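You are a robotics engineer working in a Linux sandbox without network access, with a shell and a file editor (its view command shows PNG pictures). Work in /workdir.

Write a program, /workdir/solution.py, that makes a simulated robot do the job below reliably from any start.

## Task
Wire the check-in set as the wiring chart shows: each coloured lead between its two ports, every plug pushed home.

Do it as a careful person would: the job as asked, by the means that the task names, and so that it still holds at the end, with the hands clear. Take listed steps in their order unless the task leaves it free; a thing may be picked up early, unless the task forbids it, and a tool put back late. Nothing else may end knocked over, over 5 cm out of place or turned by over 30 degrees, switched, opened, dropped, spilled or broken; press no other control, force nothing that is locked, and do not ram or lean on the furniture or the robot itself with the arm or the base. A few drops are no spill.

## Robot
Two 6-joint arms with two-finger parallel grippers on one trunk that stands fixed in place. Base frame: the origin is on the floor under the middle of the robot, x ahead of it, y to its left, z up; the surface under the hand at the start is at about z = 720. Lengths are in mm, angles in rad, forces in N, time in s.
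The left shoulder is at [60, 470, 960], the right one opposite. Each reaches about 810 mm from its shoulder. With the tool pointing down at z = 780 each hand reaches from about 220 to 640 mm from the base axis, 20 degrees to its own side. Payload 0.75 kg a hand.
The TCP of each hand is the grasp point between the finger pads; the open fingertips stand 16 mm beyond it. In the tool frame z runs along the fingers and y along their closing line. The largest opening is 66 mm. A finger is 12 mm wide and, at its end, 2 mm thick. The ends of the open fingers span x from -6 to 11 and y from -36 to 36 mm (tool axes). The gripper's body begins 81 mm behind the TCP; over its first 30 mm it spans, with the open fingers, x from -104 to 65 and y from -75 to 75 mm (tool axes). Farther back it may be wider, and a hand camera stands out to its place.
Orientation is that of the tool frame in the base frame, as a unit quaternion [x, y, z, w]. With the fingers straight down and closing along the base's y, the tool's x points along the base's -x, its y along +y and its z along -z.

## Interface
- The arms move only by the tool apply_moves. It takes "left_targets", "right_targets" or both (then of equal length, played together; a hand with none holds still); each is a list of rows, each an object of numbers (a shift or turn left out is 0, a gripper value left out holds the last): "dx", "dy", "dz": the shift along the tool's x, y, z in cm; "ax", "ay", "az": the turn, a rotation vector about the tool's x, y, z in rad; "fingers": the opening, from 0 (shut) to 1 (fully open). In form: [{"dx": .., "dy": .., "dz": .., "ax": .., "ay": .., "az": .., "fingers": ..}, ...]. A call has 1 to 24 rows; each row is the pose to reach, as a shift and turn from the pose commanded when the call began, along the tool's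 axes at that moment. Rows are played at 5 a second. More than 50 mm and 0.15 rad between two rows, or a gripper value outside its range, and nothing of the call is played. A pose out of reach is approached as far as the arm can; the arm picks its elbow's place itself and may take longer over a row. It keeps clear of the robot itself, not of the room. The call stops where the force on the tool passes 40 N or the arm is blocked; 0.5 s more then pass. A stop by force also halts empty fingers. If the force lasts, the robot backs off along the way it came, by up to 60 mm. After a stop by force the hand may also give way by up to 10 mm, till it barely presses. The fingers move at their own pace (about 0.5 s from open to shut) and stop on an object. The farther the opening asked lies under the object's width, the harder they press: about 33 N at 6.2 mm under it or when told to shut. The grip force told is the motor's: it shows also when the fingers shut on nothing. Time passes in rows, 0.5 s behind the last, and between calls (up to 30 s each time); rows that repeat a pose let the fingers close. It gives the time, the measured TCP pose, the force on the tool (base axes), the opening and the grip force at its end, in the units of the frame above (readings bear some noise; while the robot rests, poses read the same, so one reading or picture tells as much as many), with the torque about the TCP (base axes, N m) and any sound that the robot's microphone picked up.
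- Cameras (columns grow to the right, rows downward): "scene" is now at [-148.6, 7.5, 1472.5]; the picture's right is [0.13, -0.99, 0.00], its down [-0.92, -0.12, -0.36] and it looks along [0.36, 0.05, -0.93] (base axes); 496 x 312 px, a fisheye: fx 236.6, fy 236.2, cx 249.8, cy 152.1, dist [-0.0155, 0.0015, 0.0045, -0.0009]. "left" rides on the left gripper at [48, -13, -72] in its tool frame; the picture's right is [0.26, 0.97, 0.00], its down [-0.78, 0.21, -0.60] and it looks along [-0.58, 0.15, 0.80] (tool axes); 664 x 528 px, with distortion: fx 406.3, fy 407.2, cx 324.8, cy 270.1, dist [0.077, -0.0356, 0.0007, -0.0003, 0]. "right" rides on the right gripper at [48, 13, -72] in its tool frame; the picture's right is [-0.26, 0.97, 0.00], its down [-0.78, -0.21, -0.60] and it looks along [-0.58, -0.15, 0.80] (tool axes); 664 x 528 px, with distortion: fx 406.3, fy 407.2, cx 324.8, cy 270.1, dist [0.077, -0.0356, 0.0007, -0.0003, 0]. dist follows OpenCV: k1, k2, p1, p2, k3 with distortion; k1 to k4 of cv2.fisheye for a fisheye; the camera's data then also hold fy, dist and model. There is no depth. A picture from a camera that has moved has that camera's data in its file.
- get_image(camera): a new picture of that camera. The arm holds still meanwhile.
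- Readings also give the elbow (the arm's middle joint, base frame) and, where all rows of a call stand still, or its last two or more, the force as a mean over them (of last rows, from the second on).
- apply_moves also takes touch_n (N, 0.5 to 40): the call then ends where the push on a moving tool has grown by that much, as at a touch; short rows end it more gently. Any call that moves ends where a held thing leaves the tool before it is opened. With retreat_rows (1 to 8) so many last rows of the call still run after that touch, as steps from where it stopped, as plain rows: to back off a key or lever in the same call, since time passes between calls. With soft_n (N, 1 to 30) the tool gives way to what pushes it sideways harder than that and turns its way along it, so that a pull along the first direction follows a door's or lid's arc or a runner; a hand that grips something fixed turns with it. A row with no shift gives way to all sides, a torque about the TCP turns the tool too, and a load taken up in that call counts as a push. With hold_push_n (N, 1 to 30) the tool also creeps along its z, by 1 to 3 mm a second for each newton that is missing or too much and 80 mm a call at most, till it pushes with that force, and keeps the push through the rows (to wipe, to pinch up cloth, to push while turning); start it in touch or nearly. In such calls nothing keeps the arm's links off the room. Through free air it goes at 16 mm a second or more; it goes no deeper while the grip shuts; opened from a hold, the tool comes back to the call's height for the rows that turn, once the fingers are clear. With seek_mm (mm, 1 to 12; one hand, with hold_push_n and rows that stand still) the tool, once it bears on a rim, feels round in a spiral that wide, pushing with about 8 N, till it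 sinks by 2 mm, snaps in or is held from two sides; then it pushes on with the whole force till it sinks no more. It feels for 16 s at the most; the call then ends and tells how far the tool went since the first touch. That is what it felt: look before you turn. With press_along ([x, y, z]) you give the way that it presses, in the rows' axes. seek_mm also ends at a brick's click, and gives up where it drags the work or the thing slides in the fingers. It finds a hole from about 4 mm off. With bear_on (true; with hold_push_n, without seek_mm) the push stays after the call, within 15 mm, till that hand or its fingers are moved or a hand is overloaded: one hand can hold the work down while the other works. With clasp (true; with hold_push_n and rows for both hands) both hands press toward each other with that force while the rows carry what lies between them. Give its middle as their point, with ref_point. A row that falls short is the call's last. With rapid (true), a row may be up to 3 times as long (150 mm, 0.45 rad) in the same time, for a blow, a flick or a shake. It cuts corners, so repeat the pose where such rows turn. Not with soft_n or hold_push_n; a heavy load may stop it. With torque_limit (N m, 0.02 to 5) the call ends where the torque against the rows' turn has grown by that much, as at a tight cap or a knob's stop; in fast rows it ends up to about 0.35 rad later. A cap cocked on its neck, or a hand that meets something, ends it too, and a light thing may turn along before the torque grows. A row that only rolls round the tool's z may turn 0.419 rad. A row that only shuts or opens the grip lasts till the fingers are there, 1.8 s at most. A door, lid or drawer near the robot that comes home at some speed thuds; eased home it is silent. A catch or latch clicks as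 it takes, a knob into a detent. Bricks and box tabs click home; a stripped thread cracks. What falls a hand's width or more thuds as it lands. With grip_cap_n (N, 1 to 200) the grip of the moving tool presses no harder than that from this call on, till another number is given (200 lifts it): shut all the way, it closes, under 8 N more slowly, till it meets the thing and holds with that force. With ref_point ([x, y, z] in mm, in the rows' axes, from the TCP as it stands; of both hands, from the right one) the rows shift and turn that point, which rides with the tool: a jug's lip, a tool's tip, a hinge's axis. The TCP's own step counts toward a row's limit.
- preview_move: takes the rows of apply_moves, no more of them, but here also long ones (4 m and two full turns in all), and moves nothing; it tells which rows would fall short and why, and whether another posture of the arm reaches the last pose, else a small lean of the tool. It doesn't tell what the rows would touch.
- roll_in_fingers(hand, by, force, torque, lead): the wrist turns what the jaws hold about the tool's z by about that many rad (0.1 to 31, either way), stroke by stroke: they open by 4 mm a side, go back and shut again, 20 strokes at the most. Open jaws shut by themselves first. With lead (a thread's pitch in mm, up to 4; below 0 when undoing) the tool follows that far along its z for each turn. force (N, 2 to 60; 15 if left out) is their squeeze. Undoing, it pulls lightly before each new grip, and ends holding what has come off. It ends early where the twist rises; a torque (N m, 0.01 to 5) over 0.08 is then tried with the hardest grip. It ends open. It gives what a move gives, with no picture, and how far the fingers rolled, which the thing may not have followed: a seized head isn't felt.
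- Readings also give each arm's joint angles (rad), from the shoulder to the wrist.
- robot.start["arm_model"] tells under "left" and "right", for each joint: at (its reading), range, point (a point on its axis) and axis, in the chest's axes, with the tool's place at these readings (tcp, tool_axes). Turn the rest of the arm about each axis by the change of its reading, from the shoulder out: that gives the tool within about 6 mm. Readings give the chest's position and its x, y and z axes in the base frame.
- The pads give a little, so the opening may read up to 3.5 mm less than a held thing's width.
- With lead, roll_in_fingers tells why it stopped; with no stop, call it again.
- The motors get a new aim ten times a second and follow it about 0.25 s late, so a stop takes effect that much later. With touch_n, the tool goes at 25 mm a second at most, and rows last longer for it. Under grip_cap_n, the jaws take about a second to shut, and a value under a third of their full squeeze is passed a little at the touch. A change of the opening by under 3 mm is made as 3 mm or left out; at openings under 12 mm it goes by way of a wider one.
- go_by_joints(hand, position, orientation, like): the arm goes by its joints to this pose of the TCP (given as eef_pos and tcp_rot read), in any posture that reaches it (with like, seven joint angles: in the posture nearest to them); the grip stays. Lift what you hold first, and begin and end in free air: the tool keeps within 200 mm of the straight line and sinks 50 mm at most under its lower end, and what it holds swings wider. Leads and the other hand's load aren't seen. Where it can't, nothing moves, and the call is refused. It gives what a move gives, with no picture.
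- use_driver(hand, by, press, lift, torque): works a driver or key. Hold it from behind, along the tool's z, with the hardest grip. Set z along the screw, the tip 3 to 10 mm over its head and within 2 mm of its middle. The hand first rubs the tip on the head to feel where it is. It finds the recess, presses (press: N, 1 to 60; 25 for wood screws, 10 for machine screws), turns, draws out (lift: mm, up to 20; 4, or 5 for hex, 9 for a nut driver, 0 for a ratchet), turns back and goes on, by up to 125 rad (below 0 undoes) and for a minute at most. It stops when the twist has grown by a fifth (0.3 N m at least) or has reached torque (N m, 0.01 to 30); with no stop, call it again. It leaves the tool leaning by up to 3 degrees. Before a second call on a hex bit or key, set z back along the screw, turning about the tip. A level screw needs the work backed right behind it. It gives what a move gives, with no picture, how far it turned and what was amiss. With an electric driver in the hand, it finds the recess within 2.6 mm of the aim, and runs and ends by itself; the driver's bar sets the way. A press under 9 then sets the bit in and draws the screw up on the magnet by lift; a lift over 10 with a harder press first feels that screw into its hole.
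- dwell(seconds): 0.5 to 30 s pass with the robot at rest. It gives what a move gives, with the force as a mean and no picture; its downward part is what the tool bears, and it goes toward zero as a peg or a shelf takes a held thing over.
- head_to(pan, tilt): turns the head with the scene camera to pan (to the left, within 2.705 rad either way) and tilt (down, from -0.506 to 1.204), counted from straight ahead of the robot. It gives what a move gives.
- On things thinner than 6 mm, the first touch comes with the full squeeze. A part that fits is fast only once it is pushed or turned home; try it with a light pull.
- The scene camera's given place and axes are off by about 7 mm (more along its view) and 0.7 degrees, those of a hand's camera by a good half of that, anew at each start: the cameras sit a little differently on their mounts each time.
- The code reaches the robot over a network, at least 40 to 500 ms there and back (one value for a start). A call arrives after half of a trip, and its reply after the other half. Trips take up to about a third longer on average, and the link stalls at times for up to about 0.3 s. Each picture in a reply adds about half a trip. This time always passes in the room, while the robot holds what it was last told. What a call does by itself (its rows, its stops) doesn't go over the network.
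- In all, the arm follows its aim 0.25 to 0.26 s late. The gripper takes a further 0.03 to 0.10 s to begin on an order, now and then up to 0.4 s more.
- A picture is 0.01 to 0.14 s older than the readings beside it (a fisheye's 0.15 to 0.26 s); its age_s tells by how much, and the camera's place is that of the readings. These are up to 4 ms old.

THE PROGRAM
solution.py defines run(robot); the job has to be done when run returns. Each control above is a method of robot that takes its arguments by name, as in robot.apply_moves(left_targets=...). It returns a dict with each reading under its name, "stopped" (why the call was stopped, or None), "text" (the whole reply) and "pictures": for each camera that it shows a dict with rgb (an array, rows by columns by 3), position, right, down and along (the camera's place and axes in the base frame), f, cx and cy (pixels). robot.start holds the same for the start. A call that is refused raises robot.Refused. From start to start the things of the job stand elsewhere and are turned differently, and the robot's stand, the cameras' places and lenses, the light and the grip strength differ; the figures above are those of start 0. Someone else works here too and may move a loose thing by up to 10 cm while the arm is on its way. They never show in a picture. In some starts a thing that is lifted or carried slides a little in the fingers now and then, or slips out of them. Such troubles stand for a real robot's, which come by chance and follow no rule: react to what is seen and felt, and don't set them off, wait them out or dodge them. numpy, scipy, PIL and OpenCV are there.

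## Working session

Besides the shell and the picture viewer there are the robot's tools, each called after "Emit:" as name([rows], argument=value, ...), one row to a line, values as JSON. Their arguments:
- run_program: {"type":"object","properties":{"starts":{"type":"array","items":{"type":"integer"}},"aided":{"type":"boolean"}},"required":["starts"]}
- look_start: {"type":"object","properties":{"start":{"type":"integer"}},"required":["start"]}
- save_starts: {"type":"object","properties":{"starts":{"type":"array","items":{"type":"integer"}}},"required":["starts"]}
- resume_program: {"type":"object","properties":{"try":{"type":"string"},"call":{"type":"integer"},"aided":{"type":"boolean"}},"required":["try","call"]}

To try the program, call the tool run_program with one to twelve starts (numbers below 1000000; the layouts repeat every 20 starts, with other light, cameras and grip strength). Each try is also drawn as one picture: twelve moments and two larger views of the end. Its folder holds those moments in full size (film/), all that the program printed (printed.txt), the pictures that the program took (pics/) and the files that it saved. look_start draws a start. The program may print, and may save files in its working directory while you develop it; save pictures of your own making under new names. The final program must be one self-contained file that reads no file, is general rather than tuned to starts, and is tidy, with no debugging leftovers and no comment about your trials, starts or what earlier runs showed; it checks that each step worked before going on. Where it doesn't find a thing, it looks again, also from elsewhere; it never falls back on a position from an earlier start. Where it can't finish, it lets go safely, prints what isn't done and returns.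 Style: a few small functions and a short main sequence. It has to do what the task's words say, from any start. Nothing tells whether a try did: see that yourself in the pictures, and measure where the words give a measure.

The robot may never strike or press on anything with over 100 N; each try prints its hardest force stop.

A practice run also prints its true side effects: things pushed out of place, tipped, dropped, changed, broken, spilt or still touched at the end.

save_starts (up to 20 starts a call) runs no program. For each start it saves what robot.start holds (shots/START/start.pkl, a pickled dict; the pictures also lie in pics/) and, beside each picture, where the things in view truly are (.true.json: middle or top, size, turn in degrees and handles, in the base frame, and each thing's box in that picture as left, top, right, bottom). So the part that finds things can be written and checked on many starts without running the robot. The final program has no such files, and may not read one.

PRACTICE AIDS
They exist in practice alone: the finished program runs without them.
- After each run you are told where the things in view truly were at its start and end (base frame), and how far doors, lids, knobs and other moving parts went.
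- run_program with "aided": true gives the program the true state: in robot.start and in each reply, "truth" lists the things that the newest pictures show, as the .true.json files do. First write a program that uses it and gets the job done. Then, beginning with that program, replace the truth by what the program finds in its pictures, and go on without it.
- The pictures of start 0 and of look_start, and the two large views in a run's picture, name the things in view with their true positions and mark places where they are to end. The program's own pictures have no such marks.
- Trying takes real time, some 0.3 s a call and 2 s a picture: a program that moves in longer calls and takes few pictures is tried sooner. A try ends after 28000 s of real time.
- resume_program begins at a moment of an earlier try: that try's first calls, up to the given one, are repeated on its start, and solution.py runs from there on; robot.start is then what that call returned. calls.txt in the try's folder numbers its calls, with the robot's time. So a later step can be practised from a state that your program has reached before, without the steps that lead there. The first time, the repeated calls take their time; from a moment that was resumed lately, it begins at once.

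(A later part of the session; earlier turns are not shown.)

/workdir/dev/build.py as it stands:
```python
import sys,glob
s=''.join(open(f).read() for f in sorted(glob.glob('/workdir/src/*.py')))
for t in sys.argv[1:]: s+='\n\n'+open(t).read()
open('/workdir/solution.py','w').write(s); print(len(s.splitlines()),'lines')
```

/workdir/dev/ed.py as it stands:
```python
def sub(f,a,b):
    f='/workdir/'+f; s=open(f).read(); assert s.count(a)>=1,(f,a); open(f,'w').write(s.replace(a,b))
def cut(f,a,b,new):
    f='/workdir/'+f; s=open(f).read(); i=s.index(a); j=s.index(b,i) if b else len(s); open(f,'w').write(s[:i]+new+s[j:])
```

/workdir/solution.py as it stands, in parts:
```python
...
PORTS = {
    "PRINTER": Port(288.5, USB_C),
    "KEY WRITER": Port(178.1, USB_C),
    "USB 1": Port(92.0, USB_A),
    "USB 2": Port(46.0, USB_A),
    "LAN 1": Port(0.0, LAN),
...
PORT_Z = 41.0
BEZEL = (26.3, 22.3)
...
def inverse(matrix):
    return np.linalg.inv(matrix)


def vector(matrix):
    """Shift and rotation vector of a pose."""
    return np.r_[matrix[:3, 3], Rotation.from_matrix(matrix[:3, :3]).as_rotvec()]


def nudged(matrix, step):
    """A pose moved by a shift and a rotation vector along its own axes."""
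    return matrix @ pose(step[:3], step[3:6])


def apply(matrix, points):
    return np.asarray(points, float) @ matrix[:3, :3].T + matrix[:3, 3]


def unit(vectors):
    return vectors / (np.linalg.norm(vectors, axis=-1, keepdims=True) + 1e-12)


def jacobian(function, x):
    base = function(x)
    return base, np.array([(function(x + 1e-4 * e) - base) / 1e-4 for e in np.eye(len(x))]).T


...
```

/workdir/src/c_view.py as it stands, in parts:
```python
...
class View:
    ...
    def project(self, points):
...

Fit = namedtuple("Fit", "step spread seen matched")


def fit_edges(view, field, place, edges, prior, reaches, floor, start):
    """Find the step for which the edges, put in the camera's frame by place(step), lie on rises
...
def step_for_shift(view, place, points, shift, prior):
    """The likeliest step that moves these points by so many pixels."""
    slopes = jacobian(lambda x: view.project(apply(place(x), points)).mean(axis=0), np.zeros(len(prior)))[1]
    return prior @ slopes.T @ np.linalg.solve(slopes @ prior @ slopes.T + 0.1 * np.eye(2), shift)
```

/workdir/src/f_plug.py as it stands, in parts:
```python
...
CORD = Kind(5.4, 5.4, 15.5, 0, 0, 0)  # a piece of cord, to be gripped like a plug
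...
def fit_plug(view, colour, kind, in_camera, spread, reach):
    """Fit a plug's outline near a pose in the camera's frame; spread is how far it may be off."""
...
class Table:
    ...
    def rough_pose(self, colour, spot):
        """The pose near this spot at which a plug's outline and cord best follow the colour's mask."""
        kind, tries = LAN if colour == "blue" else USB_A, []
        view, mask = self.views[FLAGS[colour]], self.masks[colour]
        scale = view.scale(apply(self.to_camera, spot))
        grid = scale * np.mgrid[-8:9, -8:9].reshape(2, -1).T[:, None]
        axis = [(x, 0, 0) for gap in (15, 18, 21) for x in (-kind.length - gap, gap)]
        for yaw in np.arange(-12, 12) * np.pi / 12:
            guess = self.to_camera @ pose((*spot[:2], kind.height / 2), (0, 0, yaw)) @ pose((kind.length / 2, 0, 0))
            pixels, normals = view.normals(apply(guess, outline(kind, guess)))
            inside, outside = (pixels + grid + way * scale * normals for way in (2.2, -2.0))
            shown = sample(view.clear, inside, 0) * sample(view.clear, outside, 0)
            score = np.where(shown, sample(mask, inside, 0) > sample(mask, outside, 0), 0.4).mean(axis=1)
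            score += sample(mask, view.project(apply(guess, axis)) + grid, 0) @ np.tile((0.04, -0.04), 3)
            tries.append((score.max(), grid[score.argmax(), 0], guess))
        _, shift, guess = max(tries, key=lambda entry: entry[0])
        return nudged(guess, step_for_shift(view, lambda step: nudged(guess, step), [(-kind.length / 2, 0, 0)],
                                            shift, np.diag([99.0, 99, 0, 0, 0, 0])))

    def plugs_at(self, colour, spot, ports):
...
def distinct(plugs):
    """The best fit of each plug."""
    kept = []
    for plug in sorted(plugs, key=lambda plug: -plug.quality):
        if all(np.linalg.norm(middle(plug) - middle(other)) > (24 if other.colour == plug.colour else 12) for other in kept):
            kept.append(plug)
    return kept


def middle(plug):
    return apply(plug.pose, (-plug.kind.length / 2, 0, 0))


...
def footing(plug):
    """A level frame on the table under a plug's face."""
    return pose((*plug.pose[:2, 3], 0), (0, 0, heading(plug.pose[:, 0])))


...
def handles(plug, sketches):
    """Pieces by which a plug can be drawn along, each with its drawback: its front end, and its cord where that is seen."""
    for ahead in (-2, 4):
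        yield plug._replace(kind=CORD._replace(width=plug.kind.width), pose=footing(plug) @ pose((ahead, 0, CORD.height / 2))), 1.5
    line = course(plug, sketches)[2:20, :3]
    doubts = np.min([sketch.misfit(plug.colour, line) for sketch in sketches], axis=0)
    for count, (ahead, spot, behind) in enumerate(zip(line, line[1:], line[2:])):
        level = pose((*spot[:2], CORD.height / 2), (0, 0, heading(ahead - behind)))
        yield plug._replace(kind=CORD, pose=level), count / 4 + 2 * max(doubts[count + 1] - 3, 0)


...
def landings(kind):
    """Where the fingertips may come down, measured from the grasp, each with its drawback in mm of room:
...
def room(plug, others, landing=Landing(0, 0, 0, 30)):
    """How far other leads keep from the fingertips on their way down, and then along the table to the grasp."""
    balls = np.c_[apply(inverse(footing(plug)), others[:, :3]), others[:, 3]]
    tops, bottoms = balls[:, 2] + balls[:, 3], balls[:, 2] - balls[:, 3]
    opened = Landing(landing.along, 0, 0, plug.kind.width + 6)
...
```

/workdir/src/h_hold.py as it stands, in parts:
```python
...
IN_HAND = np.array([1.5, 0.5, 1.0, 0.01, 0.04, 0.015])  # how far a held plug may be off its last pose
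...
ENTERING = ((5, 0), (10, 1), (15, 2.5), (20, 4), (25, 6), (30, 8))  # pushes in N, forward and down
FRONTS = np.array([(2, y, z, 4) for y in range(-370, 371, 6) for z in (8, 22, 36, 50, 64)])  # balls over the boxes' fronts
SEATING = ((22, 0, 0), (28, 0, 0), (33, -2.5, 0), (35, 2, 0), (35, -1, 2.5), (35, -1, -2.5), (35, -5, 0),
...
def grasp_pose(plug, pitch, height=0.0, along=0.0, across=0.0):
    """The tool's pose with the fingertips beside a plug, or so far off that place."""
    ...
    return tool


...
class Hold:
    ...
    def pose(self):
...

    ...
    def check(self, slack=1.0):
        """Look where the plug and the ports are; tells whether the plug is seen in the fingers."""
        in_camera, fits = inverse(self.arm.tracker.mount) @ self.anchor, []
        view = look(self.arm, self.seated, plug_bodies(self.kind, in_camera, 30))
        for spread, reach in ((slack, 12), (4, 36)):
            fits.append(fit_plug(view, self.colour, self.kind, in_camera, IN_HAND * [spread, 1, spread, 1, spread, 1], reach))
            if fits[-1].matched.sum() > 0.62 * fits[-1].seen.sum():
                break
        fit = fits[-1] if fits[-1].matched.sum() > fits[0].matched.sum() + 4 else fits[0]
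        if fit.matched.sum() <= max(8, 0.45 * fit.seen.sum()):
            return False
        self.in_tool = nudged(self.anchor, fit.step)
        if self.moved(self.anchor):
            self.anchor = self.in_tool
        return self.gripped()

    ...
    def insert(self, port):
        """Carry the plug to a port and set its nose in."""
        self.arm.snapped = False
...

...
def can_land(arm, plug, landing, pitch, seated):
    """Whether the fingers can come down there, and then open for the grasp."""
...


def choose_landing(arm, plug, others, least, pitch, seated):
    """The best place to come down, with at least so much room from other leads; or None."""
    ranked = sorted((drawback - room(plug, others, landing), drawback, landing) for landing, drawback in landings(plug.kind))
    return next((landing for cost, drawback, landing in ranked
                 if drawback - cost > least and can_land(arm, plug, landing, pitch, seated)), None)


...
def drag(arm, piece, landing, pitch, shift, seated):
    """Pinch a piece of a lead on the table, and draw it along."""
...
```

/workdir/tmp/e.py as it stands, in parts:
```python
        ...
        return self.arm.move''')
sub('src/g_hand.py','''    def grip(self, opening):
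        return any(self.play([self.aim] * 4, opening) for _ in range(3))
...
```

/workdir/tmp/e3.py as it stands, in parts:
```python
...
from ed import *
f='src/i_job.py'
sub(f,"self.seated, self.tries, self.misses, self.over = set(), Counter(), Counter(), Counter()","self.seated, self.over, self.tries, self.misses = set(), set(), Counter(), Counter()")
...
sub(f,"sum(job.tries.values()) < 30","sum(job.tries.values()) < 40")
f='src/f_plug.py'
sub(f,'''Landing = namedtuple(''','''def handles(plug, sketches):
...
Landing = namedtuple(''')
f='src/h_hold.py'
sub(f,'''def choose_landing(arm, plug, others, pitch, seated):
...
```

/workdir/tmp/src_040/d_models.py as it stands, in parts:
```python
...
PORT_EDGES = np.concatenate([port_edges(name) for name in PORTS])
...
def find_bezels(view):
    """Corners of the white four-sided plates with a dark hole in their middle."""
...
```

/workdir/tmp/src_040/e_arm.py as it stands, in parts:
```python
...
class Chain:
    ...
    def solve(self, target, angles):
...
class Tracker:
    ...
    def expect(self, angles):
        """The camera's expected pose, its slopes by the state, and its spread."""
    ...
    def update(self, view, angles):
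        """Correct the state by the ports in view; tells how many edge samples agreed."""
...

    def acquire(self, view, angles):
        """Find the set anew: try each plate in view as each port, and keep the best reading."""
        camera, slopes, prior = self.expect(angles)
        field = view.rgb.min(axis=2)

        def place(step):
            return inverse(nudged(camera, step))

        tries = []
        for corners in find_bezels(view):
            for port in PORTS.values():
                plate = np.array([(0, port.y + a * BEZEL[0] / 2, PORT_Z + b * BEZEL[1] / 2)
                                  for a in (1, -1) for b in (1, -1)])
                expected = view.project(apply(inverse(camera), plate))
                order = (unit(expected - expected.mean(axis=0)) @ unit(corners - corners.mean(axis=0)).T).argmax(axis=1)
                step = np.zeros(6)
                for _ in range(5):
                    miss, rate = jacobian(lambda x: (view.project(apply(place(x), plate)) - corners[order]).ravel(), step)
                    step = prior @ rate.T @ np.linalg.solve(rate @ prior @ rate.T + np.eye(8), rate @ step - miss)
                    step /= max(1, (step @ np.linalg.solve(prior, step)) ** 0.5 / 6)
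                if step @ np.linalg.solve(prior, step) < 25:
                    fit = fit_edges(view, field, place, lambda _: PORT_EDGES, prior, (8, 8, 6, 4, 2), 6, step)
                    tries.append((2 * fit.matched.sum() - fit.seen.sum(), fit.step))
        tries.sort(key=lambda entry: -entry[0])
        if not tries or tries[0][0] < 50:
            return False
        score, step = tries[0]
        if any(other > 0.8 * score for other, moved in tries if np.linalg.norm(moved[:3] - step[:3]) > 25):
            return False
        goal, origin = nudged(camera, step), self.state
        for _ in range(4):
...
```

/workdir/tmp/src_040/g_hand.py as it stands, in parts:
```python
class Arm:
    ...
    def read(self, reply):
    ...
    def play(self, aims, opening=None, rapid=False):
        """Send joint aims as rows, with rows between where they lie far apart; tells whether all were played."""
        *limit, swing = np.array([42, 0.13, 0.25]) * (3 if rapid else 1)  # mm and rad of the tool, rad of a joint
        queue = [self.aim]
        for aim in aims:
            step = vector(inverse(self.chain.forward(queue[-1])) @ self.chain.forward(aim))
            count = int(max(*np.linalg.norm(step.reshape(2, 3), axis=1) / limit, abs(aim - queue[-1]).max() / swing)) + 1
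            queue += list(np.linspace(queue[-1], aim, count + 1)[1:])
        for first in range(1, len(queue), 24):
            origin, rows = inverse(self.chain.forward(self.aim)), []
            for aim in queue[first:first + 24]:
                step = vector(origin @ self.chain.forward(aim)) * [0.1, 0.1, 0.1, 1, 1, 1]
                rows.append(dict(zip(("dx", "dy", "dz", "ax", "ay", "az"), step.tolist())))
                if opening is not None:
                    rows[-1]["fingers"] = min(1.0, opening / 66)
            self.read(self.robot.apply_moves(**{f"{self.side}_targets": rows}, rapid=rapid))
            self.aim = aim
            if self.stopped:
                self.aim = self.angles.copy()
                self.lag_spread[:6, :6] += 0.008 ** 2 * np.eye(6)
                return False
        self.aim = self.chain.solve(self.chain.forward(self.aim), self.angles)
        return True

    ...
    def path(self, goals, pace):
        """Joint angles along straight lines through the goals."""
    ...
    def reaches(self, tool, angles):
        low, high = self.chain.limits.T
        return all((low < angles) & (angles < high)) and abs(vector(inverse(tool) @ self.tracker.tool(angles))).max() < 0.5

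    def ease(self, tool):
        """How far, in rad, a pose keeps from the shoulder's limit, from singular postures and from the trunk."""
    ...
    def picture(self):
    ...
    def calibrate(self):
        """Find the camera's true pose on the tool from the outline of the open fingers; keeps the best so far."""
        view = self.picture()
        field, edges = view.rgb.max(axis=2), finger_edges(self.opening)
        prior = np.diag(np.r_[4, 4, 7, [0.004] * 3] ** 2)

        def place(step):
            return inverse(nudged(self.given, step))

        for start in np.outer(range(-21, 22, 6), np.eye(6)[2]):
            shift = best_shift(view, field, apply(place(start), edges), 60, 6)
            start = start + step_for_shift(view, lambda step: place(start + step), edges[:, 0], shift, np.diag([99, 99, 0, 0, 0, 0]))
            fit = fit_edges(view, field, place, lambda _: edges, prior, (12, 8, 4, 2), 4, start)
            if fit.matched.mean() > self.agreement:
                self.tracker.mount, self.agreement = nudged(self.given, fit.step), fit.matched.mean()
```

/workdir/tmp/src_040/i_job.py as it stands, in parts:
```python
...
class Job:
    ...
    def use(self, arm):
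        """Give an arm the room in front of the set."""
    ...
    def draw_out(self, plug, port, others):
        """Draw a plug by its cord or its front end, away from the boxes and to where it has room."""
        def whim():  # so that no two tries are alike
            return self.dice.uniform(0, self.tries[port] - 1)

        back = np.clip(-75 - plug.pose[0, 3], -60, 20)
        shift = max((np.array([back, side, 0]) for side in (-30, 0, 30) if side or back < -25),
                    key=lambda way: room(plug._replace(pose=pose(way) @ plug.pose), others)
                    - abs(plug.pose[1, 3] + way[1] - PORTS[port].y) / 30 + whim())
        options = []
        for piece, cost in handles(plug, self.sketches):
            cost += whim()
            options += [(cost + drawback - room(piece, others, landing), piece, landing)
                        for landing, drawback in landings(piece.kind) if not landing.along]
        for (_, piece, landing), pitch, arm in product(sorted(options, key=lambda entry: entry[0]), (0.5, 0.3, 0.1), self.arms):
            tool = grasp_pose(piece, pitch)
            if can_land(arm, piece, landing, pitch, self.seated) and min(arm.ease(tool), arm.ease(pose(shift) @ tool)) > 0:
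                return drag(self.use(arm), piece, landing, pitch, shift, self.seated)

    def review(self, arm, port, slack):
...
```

```bash
cd /workdir && python3 - <<'E'
import sys; sys.path.insert(0,'dev')
from ed import *
cut('src/e_arm.py','    def acquire(self, view, angles):','@@@' and None,'''    def acquire(self, view, angles):
        """Find the set anew: try each plate in view as each port, and keep the best reading."""
        camera, _, prior = self.expect(angles)
        field, tries = view.rgb.min(axis=2), []

        def place(step):
            return inverse(nudged(camera, step))

        for corners, port in product(find_bezels(view), PORTS.values()):
            step = step_for_bezel(view, place, port, corners, prior)
            if step @ np.linalg.solve(prior, step) < 25:
                fit = fit_edges(view, field, place, lambda _: PORT_EDGES, prior, (8, 8, 6, 4, 2), 6, step)
                tries.append((2 * fit.matched.sum() - fit.seen.sum(), fit.step))
        score, step = max(tries, key=lambda entry: entry[0], default=(0, None))
        if score < 50 or any(other > 0.8 * score for other, moved in tries if np.linalg.norm((moved - step)[:3]) > 25):
            return False
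        goal, origin = nudged(camera, step), self.state
        for _ in range(4):
            miss, rate = jacobian(lambda s: vector(inverse(goal) @ self.tool(angles, s) @ self.mount), self.state)
            self.state = origin + self.spread @ rate.T @ np.linalg.solve(
                rate @ self.spread @ rate.T, rate @ (self.state - origin) - miss)
        return self.update(view, angles) > 0
''')
open('src/d_models.py','a').write('''

def step_for_bezel(view, place, port, corners, prior):
    """The likeliest step that lays a port's plate on these corners in the picture."""
    plate = np.array([(0, port.y + a * BEZEL[0] / 2, PORT_Z + b * BEZEL[1] / 2) for a in (1, -1) for b in (1, -1)])
    step = np.zeros(6)
    expected = view.project(apply(place(step), plate))
    order = (unit(expected - expected.mean(axis=0)) @ unit(corners - corners.mean(axis=0)).T).argmax(axis=1)
    for _ in range(5):
        miss, rate = jacobian(lambda x: (view.project(apply(place(x), plate)) - corners[order]).ravel(), step)
        step = prior @ rate.T @ np.linalg.solve(rate @ prior @ rate.T + np.eye(8), rate @ step - miss)
        step /= max(1, (step @ np.linalg.solve(prior, step)) ** 0.5 / 6)
    return step
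''')
sub('src/f_plug.py','''        if all(np.linalg.norm(middle(plug) - middle(other)) > (24 if other.colour == plug.colour else 12) for other in kept):
''','''        if all(np.linalg.norm(middle(plug) - middle(other)) > (24 if other.colour == plug.colour else 12)
               for other in kept):
''')
sub('src/f_plug.py','''    """Pieces by which a plug can be drawn along, each with its drawback: its front end, and its cord where that is seen."""
    for ahead in (-2, 4):
        yield plug._replace(kind=CORD._replace(width=plug.kind.width), pose=footing(plug) @ pose((ahead, 0, CORD.height / 2))), 1.5
''','''    """Pieces by which a plug can be drawn along, each with its drawback: its front end, and its cord where seen."""
    for ahead in (-2, 4):
        front = footing(plug) @ pose((ahead, 0, CORD.height / 2))
        yield plug._replace(kind=CORD._replace(width=plug.kind.width), pose=front), 1.5
''')
sub('src/g_hand.py','''            count = int(max(*np.linalg.norm(step.reshape(2, 3), axis=1) / limit, abs(aim - queue[-1]).max() / swing)) + 1
''','''            sizes = np.r_[np.linalg.norm(step.reshape(2, 3), axis=1), abs(aim - queue[-1]).max()]
            count = int(max(sizes / limits)) + 1
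''')
sub('src/g_hand.py','''        *limit, swing = np.array([42, 0.13, 0.25])''','''        limits = np.array([42, 0.13, 0.25])''')
sub('src/g_hand.py','''        return all((low < angles) & (angles < high)) and abs(vector(inverse(tool) @ self.tracker.tool(angles))).max() < 0.5
''','''        miss = vector(inverse(tool) @ self.tracker.tool(angles))
        return all((low < angles) & (angles < high)) and abs(miss).max() < 0.5
''')
sub('src/g_hand.py','''            start = start + step_for_shift(view, lambda step: place(start + step), edges[:, 0], shift, np.diag([99, 99, 0, 0, 0, 0]))
''','''            start = start + step_for_shift(view, lambda step: place(start + step), edges[:, 0], shift, SIDEWAYS)
''')
sub('src/f_plug.py','''        return nudged(guess, step_for_shift(view, lambda step: nudged(guess, step), [(-kind.length / 2, 0, 0)],
                                            shift, np.diag([99.0, 99, 0, 0, 0, 0])))
''','''        centre = [(-kind.length / 2, 0, 0)]
        return nudged(guess, step_for_shift(view, lambda step: nudged(guess, step), centre, shift, SIDEWAYS))
''')
sub('src/c_view.py','''Fit = namedtuple("Fit", "step spread seen matched")
''','''Fit = namedtuple("Fit", "step spread seen matched")
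SIDEWAYS = np.diag([99.0, 99, 0, 0, 0, 0])  # the prior of a step that only shifts along x and y
''')
sub('src/h_hold.py','''for z in (8, 22, 36, 50, 64)])  # balls over the boxes' fronts''','''for z in range(8, 65, 14)])  # balls over the box fronts''')
sub('src/h_hold.py','''            fits.append(fit_plug(view, self.colour, self.kind, in_camera, IN_HAND * [spread, 1, spread, 1, spread, 1], reach))
''','''            fits.append(fit_plug(view, self.colour, self.kind, in_camera, IN_HAND * np.tile((spread, 1), 3), reach))
''')
sub('src/h_hold.py','''    ranked = sorted((drawback - room(plug, others, landing), drawback, landing) for landing, drawback in landings(plug.kind))
''','''    ranked = sorted((drawback - room(plug, others, landing), drawback, landing)
                    for landing, drawback in landings(plug.kind))
''')
sub('src/i_job.py','''        for (_, piece, landing), pitch, arm in product(sorted(options, key=lambda entry: entry[0]), (0.5, 0.3, 0.1), self.arms):
            tool = grasp_pose(piece, pitch)
            if can_land(arm, piece, landing, pitch, self.seated) and min(arm.ease(tool), arm.ease(pose(shift) @ tool)) > 0:
                return drag(self.use(arm), piece, landing, pitch, shift, self.seated)
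''','''        options.sort(key=lambda entry: entry[0])
        for (_, piece, landing), pitch, arm in product(options, (0.5, 0.3, 0.1), self.arms):
            ends = grasp_pose(piece, pitch), pose(shift) @ grasp_pose(piece, pitch)
            if can_land(arm, piece, landing, pitch, self.seated) and min(map(arm.ease, ends)) > 0:
                drag(self.use(arm), piece, landing, pitch, shift, self.seated)
                return
''')
# even spacing between the parts
import glob
for i,f in enumerate(sorted(glob.glob('src/*.py'))):
    s=open(f).read().strip('\n')+'\n'
    while '\n\n\n\n' in s: s=s.replace('\n\n\n\n','\n\n\n')
    open(f,'w').write(('\n\n' if i else '')+s)
E
python3 dev/build.py; awk 'length>120{print FNR": "$0}' solution.py; diff <(cat tmp/src_040/*.py) solution.py | head -220; grep -n "open(\|pickle\|truth\|print" solution.py
```

```text
1547 lines
49a50
> 
93d93
< 
97a98
> 
120,123d120
<     def rays(self, pixels):
<         flat = cv2.undistortPoints(np.array(pixels, float).reshape(-1, 1, 2), self.lens, self.dist)[:, 0]
<         return np.c_[flat, np.ones(len(flat))]
< 
170a168
> SIDEWAYS = np.diag([99.0, 99, 0, 0, 0, 0])  # the prior of a step that only shifts along x and y
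292a291,303
> def step_for_bezel(view, place, port, corners, prior):
>     """The likeliest step that lays a port's plate on these corners in the picture."""
>     plate = np.array([(0, port.y + a * BEZEL[0] / 2, PORT_Z + b * BEZEL[1] / 2) for a in (1, -1) for b in (1, -1)])
>     step = np.zeros(6)
>     expected = view.project(apply(place(step), plate))
>     order = (unit(expected - expected.mean(axis=0)) @ unit(corners - corners.mean(axis=0)).T).argmax(axis=1)
>     for _ in range(5):
>         miss, rate = jacobian(lambda x: (view.project(apply(place(x), plate)) - corners[order]).ravel(), step)
>         step = prior @ rate.T @ np.linalg.solve(rate @ prior @ rate.T + np.eye(8), rate @ step - miss)
>         step /= max(1, (step @ np.linalg.solve(prior, step)) ** 0.5 / 6)
>     return step
> 
> 
392,393c403,404
<         camera, slopes, prior = self.expect(angles)
<         field = view.rgb.min(axis=2)
---
>         camera, _, prior = self.expect(angles)
>         field, tries = view.rgb.min(axis=2), []
398,417c409,415
<         tries = []
<         for corners in find_bezels(view):
<             for port in PORTS.values():
<                 plate = np.array([(0, port.y + a * BEZEL[0] / 2, PORT_Z + b * BEZEL[1] / 2)
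<                                   for a in (1, -1) for b in (1, -1)])
<                 expected = view.project(apply(inverse(camera), plate))
<                 order = (unit(expected - expected.mean(axis=0)) @ unit(corners - corners.mean(axis=0)).T).argmax(axis=1)
<                 step = np.zeros(6)
<                 for _ in range(5):
<                     miss, rate = jacobian(lambda x: (view.project(apply(place(x), plate)) - corners[order]).ravel(), step)
<                     step = prior @ rate.T @ np.linalg.solve(rate @ prior @ rate.T + np.eye(8), rate @ step - miss)
<                     step /= max(1, (step @ np.linalg.solve(prior, step)) ** 0.5 / 6)
<                 if step @ np.linalg.solve(prior, step) < 25:
<                     fit = fit_edges(view, field, place, lambda _: PORT_EDGES, prior, (8, 8, 6, 4, 2), 6, step)
<                     tries.append((2 * fit.matched.sum() - fit.seen.sum(), fit.step))
<         tries.sort(key=lambda entry: -entry[0])
<         if not tries or tries[0][0] < 50:
<             return False
<         score, step = tries[0]
<         if any(other > 0.8 * score for other, moved in tries if np.linalg.norm(moved[:3] - step[:3]) > 25):
---
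>         for corners, port in product(find_bezels(view), PORTS.values()):
>             step = step_for_bezel(view, place, port, corners, prior)
>             if step @ np.linalg.solve(prior, step) < 25:
>                 fit = fit_edges(view, field, place, lambda _: PORT_EDGES, prior, (8, 8, 6, 4, 2), 6, step)
>                 tries.append((2 * fit.matched.sum() - fit.seen.sum(), fit.step))
>         score, step = max(tries, key=lambda entry: entry[0], default=(0, None))
>         if score < 50 or any(other > 0.8 * score for other, moved in tries if np.linalg.norm((moved - step)[:3]) > 25):
593,594c591,592
<         return nudged(guess, step_for_shift(view, lambda step: nudged(guess, step), [(-kind.length / 2, 0, 0)],
<                                             shift, np.diag([99.0, 99, 0, 0, 0, 0])))
---
>         centre = [(-kind.length / 2, 0, 0)]
>         return nudged(guess, step_for_shift(view, lambda step: nudged(guess, step), centre, shift, SIDEWAYS))
605,606c603,605
<             quality = fit.matched.mean() / (0.5 + 0.5 * fit.seen.mean())
<             plugs.append(Plug(colour, kind, inverse(self.to_camera) @ nudged(start, fit.step), quality))
---
>             placed = inverse(self.to_camera) @ nudged(start, fit.step)
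>             doubt = 0.2 * (placed[0, 0] < -0.3)  # an outline fits both ways round, but few plugs face the robot
>             plugs.append(Plug(colour, kind, placed, fit.matched.mean() / (0.5 + 0.5 * fit.seen.mean()) - doubt))
634c633,634
<         if all(np.linalg.norm(middle(plug) - middle(other)) > (24 if other.colour == plug.colour else 12) for other in kept):
---
>         if all(np.linalg.norm(middle(plug) - middle(other)) > (24 if other.colour == plug.colour else 12)
>                for other in kept):
677c677
<     """Pieces by which a plug can be drawn along, each with its drawback: its front end, and its cord where that is seen."""
---
>     """Pieces by which a plug can be drawn along, each with its drawback: its front end, and its cord where seen."""
679c679,680
<         yield plug._replace(kind=CORD._replace(width=plug.kind.width), pose=footing(plug) @ pose((ahead, 0, CORD.height / 2))), 1.5
---
>         front = footing(plug) @ pose((ahead, 0, CORD.height / 2))
>         yield plug._replace(kind=CORD._replace(width=plug.kind.width), pose=front), 1.5
758c759
<         *limit, swing = np.array([42, 0.13, 0.25]) * (3 if rapid else 1)  # mm and rad of the tool, rad of a joint
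---
>         limits = np.array([42, 0.13, 0.25]) * (3 if rapid else 1)  # mm and rad of the tool, rad of a joint
762c763,764
<             count = int(max(*np.linalg.norm(step.reshape(2, 3), axis=1) / limit, abs(aim - queue[-1]).max() / swing)) + 1
---
>             sizes = np.r_[np.linalg.norm(step.reshape(2, 3), axis=1), abs(aim - queue[-1]).max()]
>             count = int(max(sizes / limits)) + 1
835c837,838
<         return all((low < angles) & (angles < high)) and abs(vector(inverse(tool) @ self.tracker.tool(angles))).max() < 0.5
---
>         miss = vector(inverse(tool) @ self.tracker.tool(angles))
>         return all((low < angles) & (angles < high)) and abs(miss).max() < 0.5
879c882
<             start = start + step_for_shift(view, lambda step: place(start + step), edges[:, 0], shift, np.diag([99, 99, 0, 0, 0, 0]))
---
>             start = start + step_for_shift(view, lambda step: place(start + step), edges[:, 0], shift, SIDEWAYS)
885d887
< 
892c894
< FRONTS = np.array([(2, y, z, 4) for y in range(-370, 371, 6) for z in (8, 22, 36, 50, 64)])  # balls over the boxes' fronts
---
> FRONTS = np.array([(2, y, z, 4) for y in range(-370, 371, 6) for z in range(8, 65, 14)])  # balls over the box fronts
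1036c1038
<             fits.append(fit_plug(view, self.colour, self.kind, in_camera, IN_HAND * [spread, 1, spread, 1, spread, 1], reach))
---
>             fits.append(fit_plug(view, self.colour, self.kind, in_camera, IN_HAND * np.tile((spread, 1), 3), reach))
1162c1164
<     arm.move(grasp_pose(plug, min(pitch, 0.2), 100, -40), opening=66)
---
>     arm.move(grasp_pose(plug, min(pitch, 0.2), 100, -40 * plug.pose[0, 0]), opening=66)
1183c1185,1186
<     ranked = sorted((drawback - room(plug, others, landing), drawback, landing) for landing, drawback in landings(plug.kind))
---
>     ranked = sorted((drawback - room(plug, others, landing), drawback, landing)
>                     for landing, drawback in landings(plug.kind))
1235c1238,1239
<     arm.move(grasp_pose(piece, min(pitch, 0.2), 100, -20), grasp_pose(piece, pitch, 70), opening=66)
---
>     above = grasp_pose(piece, min(pitch, 0.2), 100, -20 * piece.pose[0, 0])
>     arm.move(above, grasp_pose(piece, pitch, 70), opening=66)
1478,1481c1482,1487
<         for (_, piece, landing), pitch, arm in product(sorted(options, key=lambda entry: entry[0]), (0.5, 0.3, 0.1), self.arms):
<             tool = grasp_pose(piece, pitch)
<             if can_land(arm, piece, landing, pitch, self.seated) and min(arm.ease(tool), arm.ease(pose(shift) @ tool)) > 0:
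<                 return drag(self.use(arm), piece, landing, pitch, shift, self.seated)
---
>         options.sort(key=lambda entry: entry[0])
>         for (_, piece, landing), pitch, arm in product(options, (0.5, 0.3, 0.1), self.arms):
>             ends = grasp_pose(piece, pitch), pose(shift) @ grasp_pose(piece, pitch)
>             if can_land(arm, piece, landing, pitch, self.seated) and min(map(arm.ease, ends)) > 0:
>                 drag(self.use(arm), piece, landing, pitch, shift, self.seated)
>                 return
954:    """Whether the gripper's body stays above the boxes, of which the printer is the tall one,
1544:        print(f"Stopped, as a move was refused: {refusal}")
1547:    print(f"Not plugged in: {', '.join(job.open_ports())}" if job.open_ports() else "All leads are plugged in.")
```

```bash
cd /workdir && python3 dev/build.py dev/log.py && cp -r src tmp/src_041 && free -g | head -2 && df -h /workdir | tail -1
```

```text
1666 lines
               total        used        free      shared  buff/cache   available
Mem:               3           0           3           0           0           3
/dev/vda        252G   12G   70G  15% /
```

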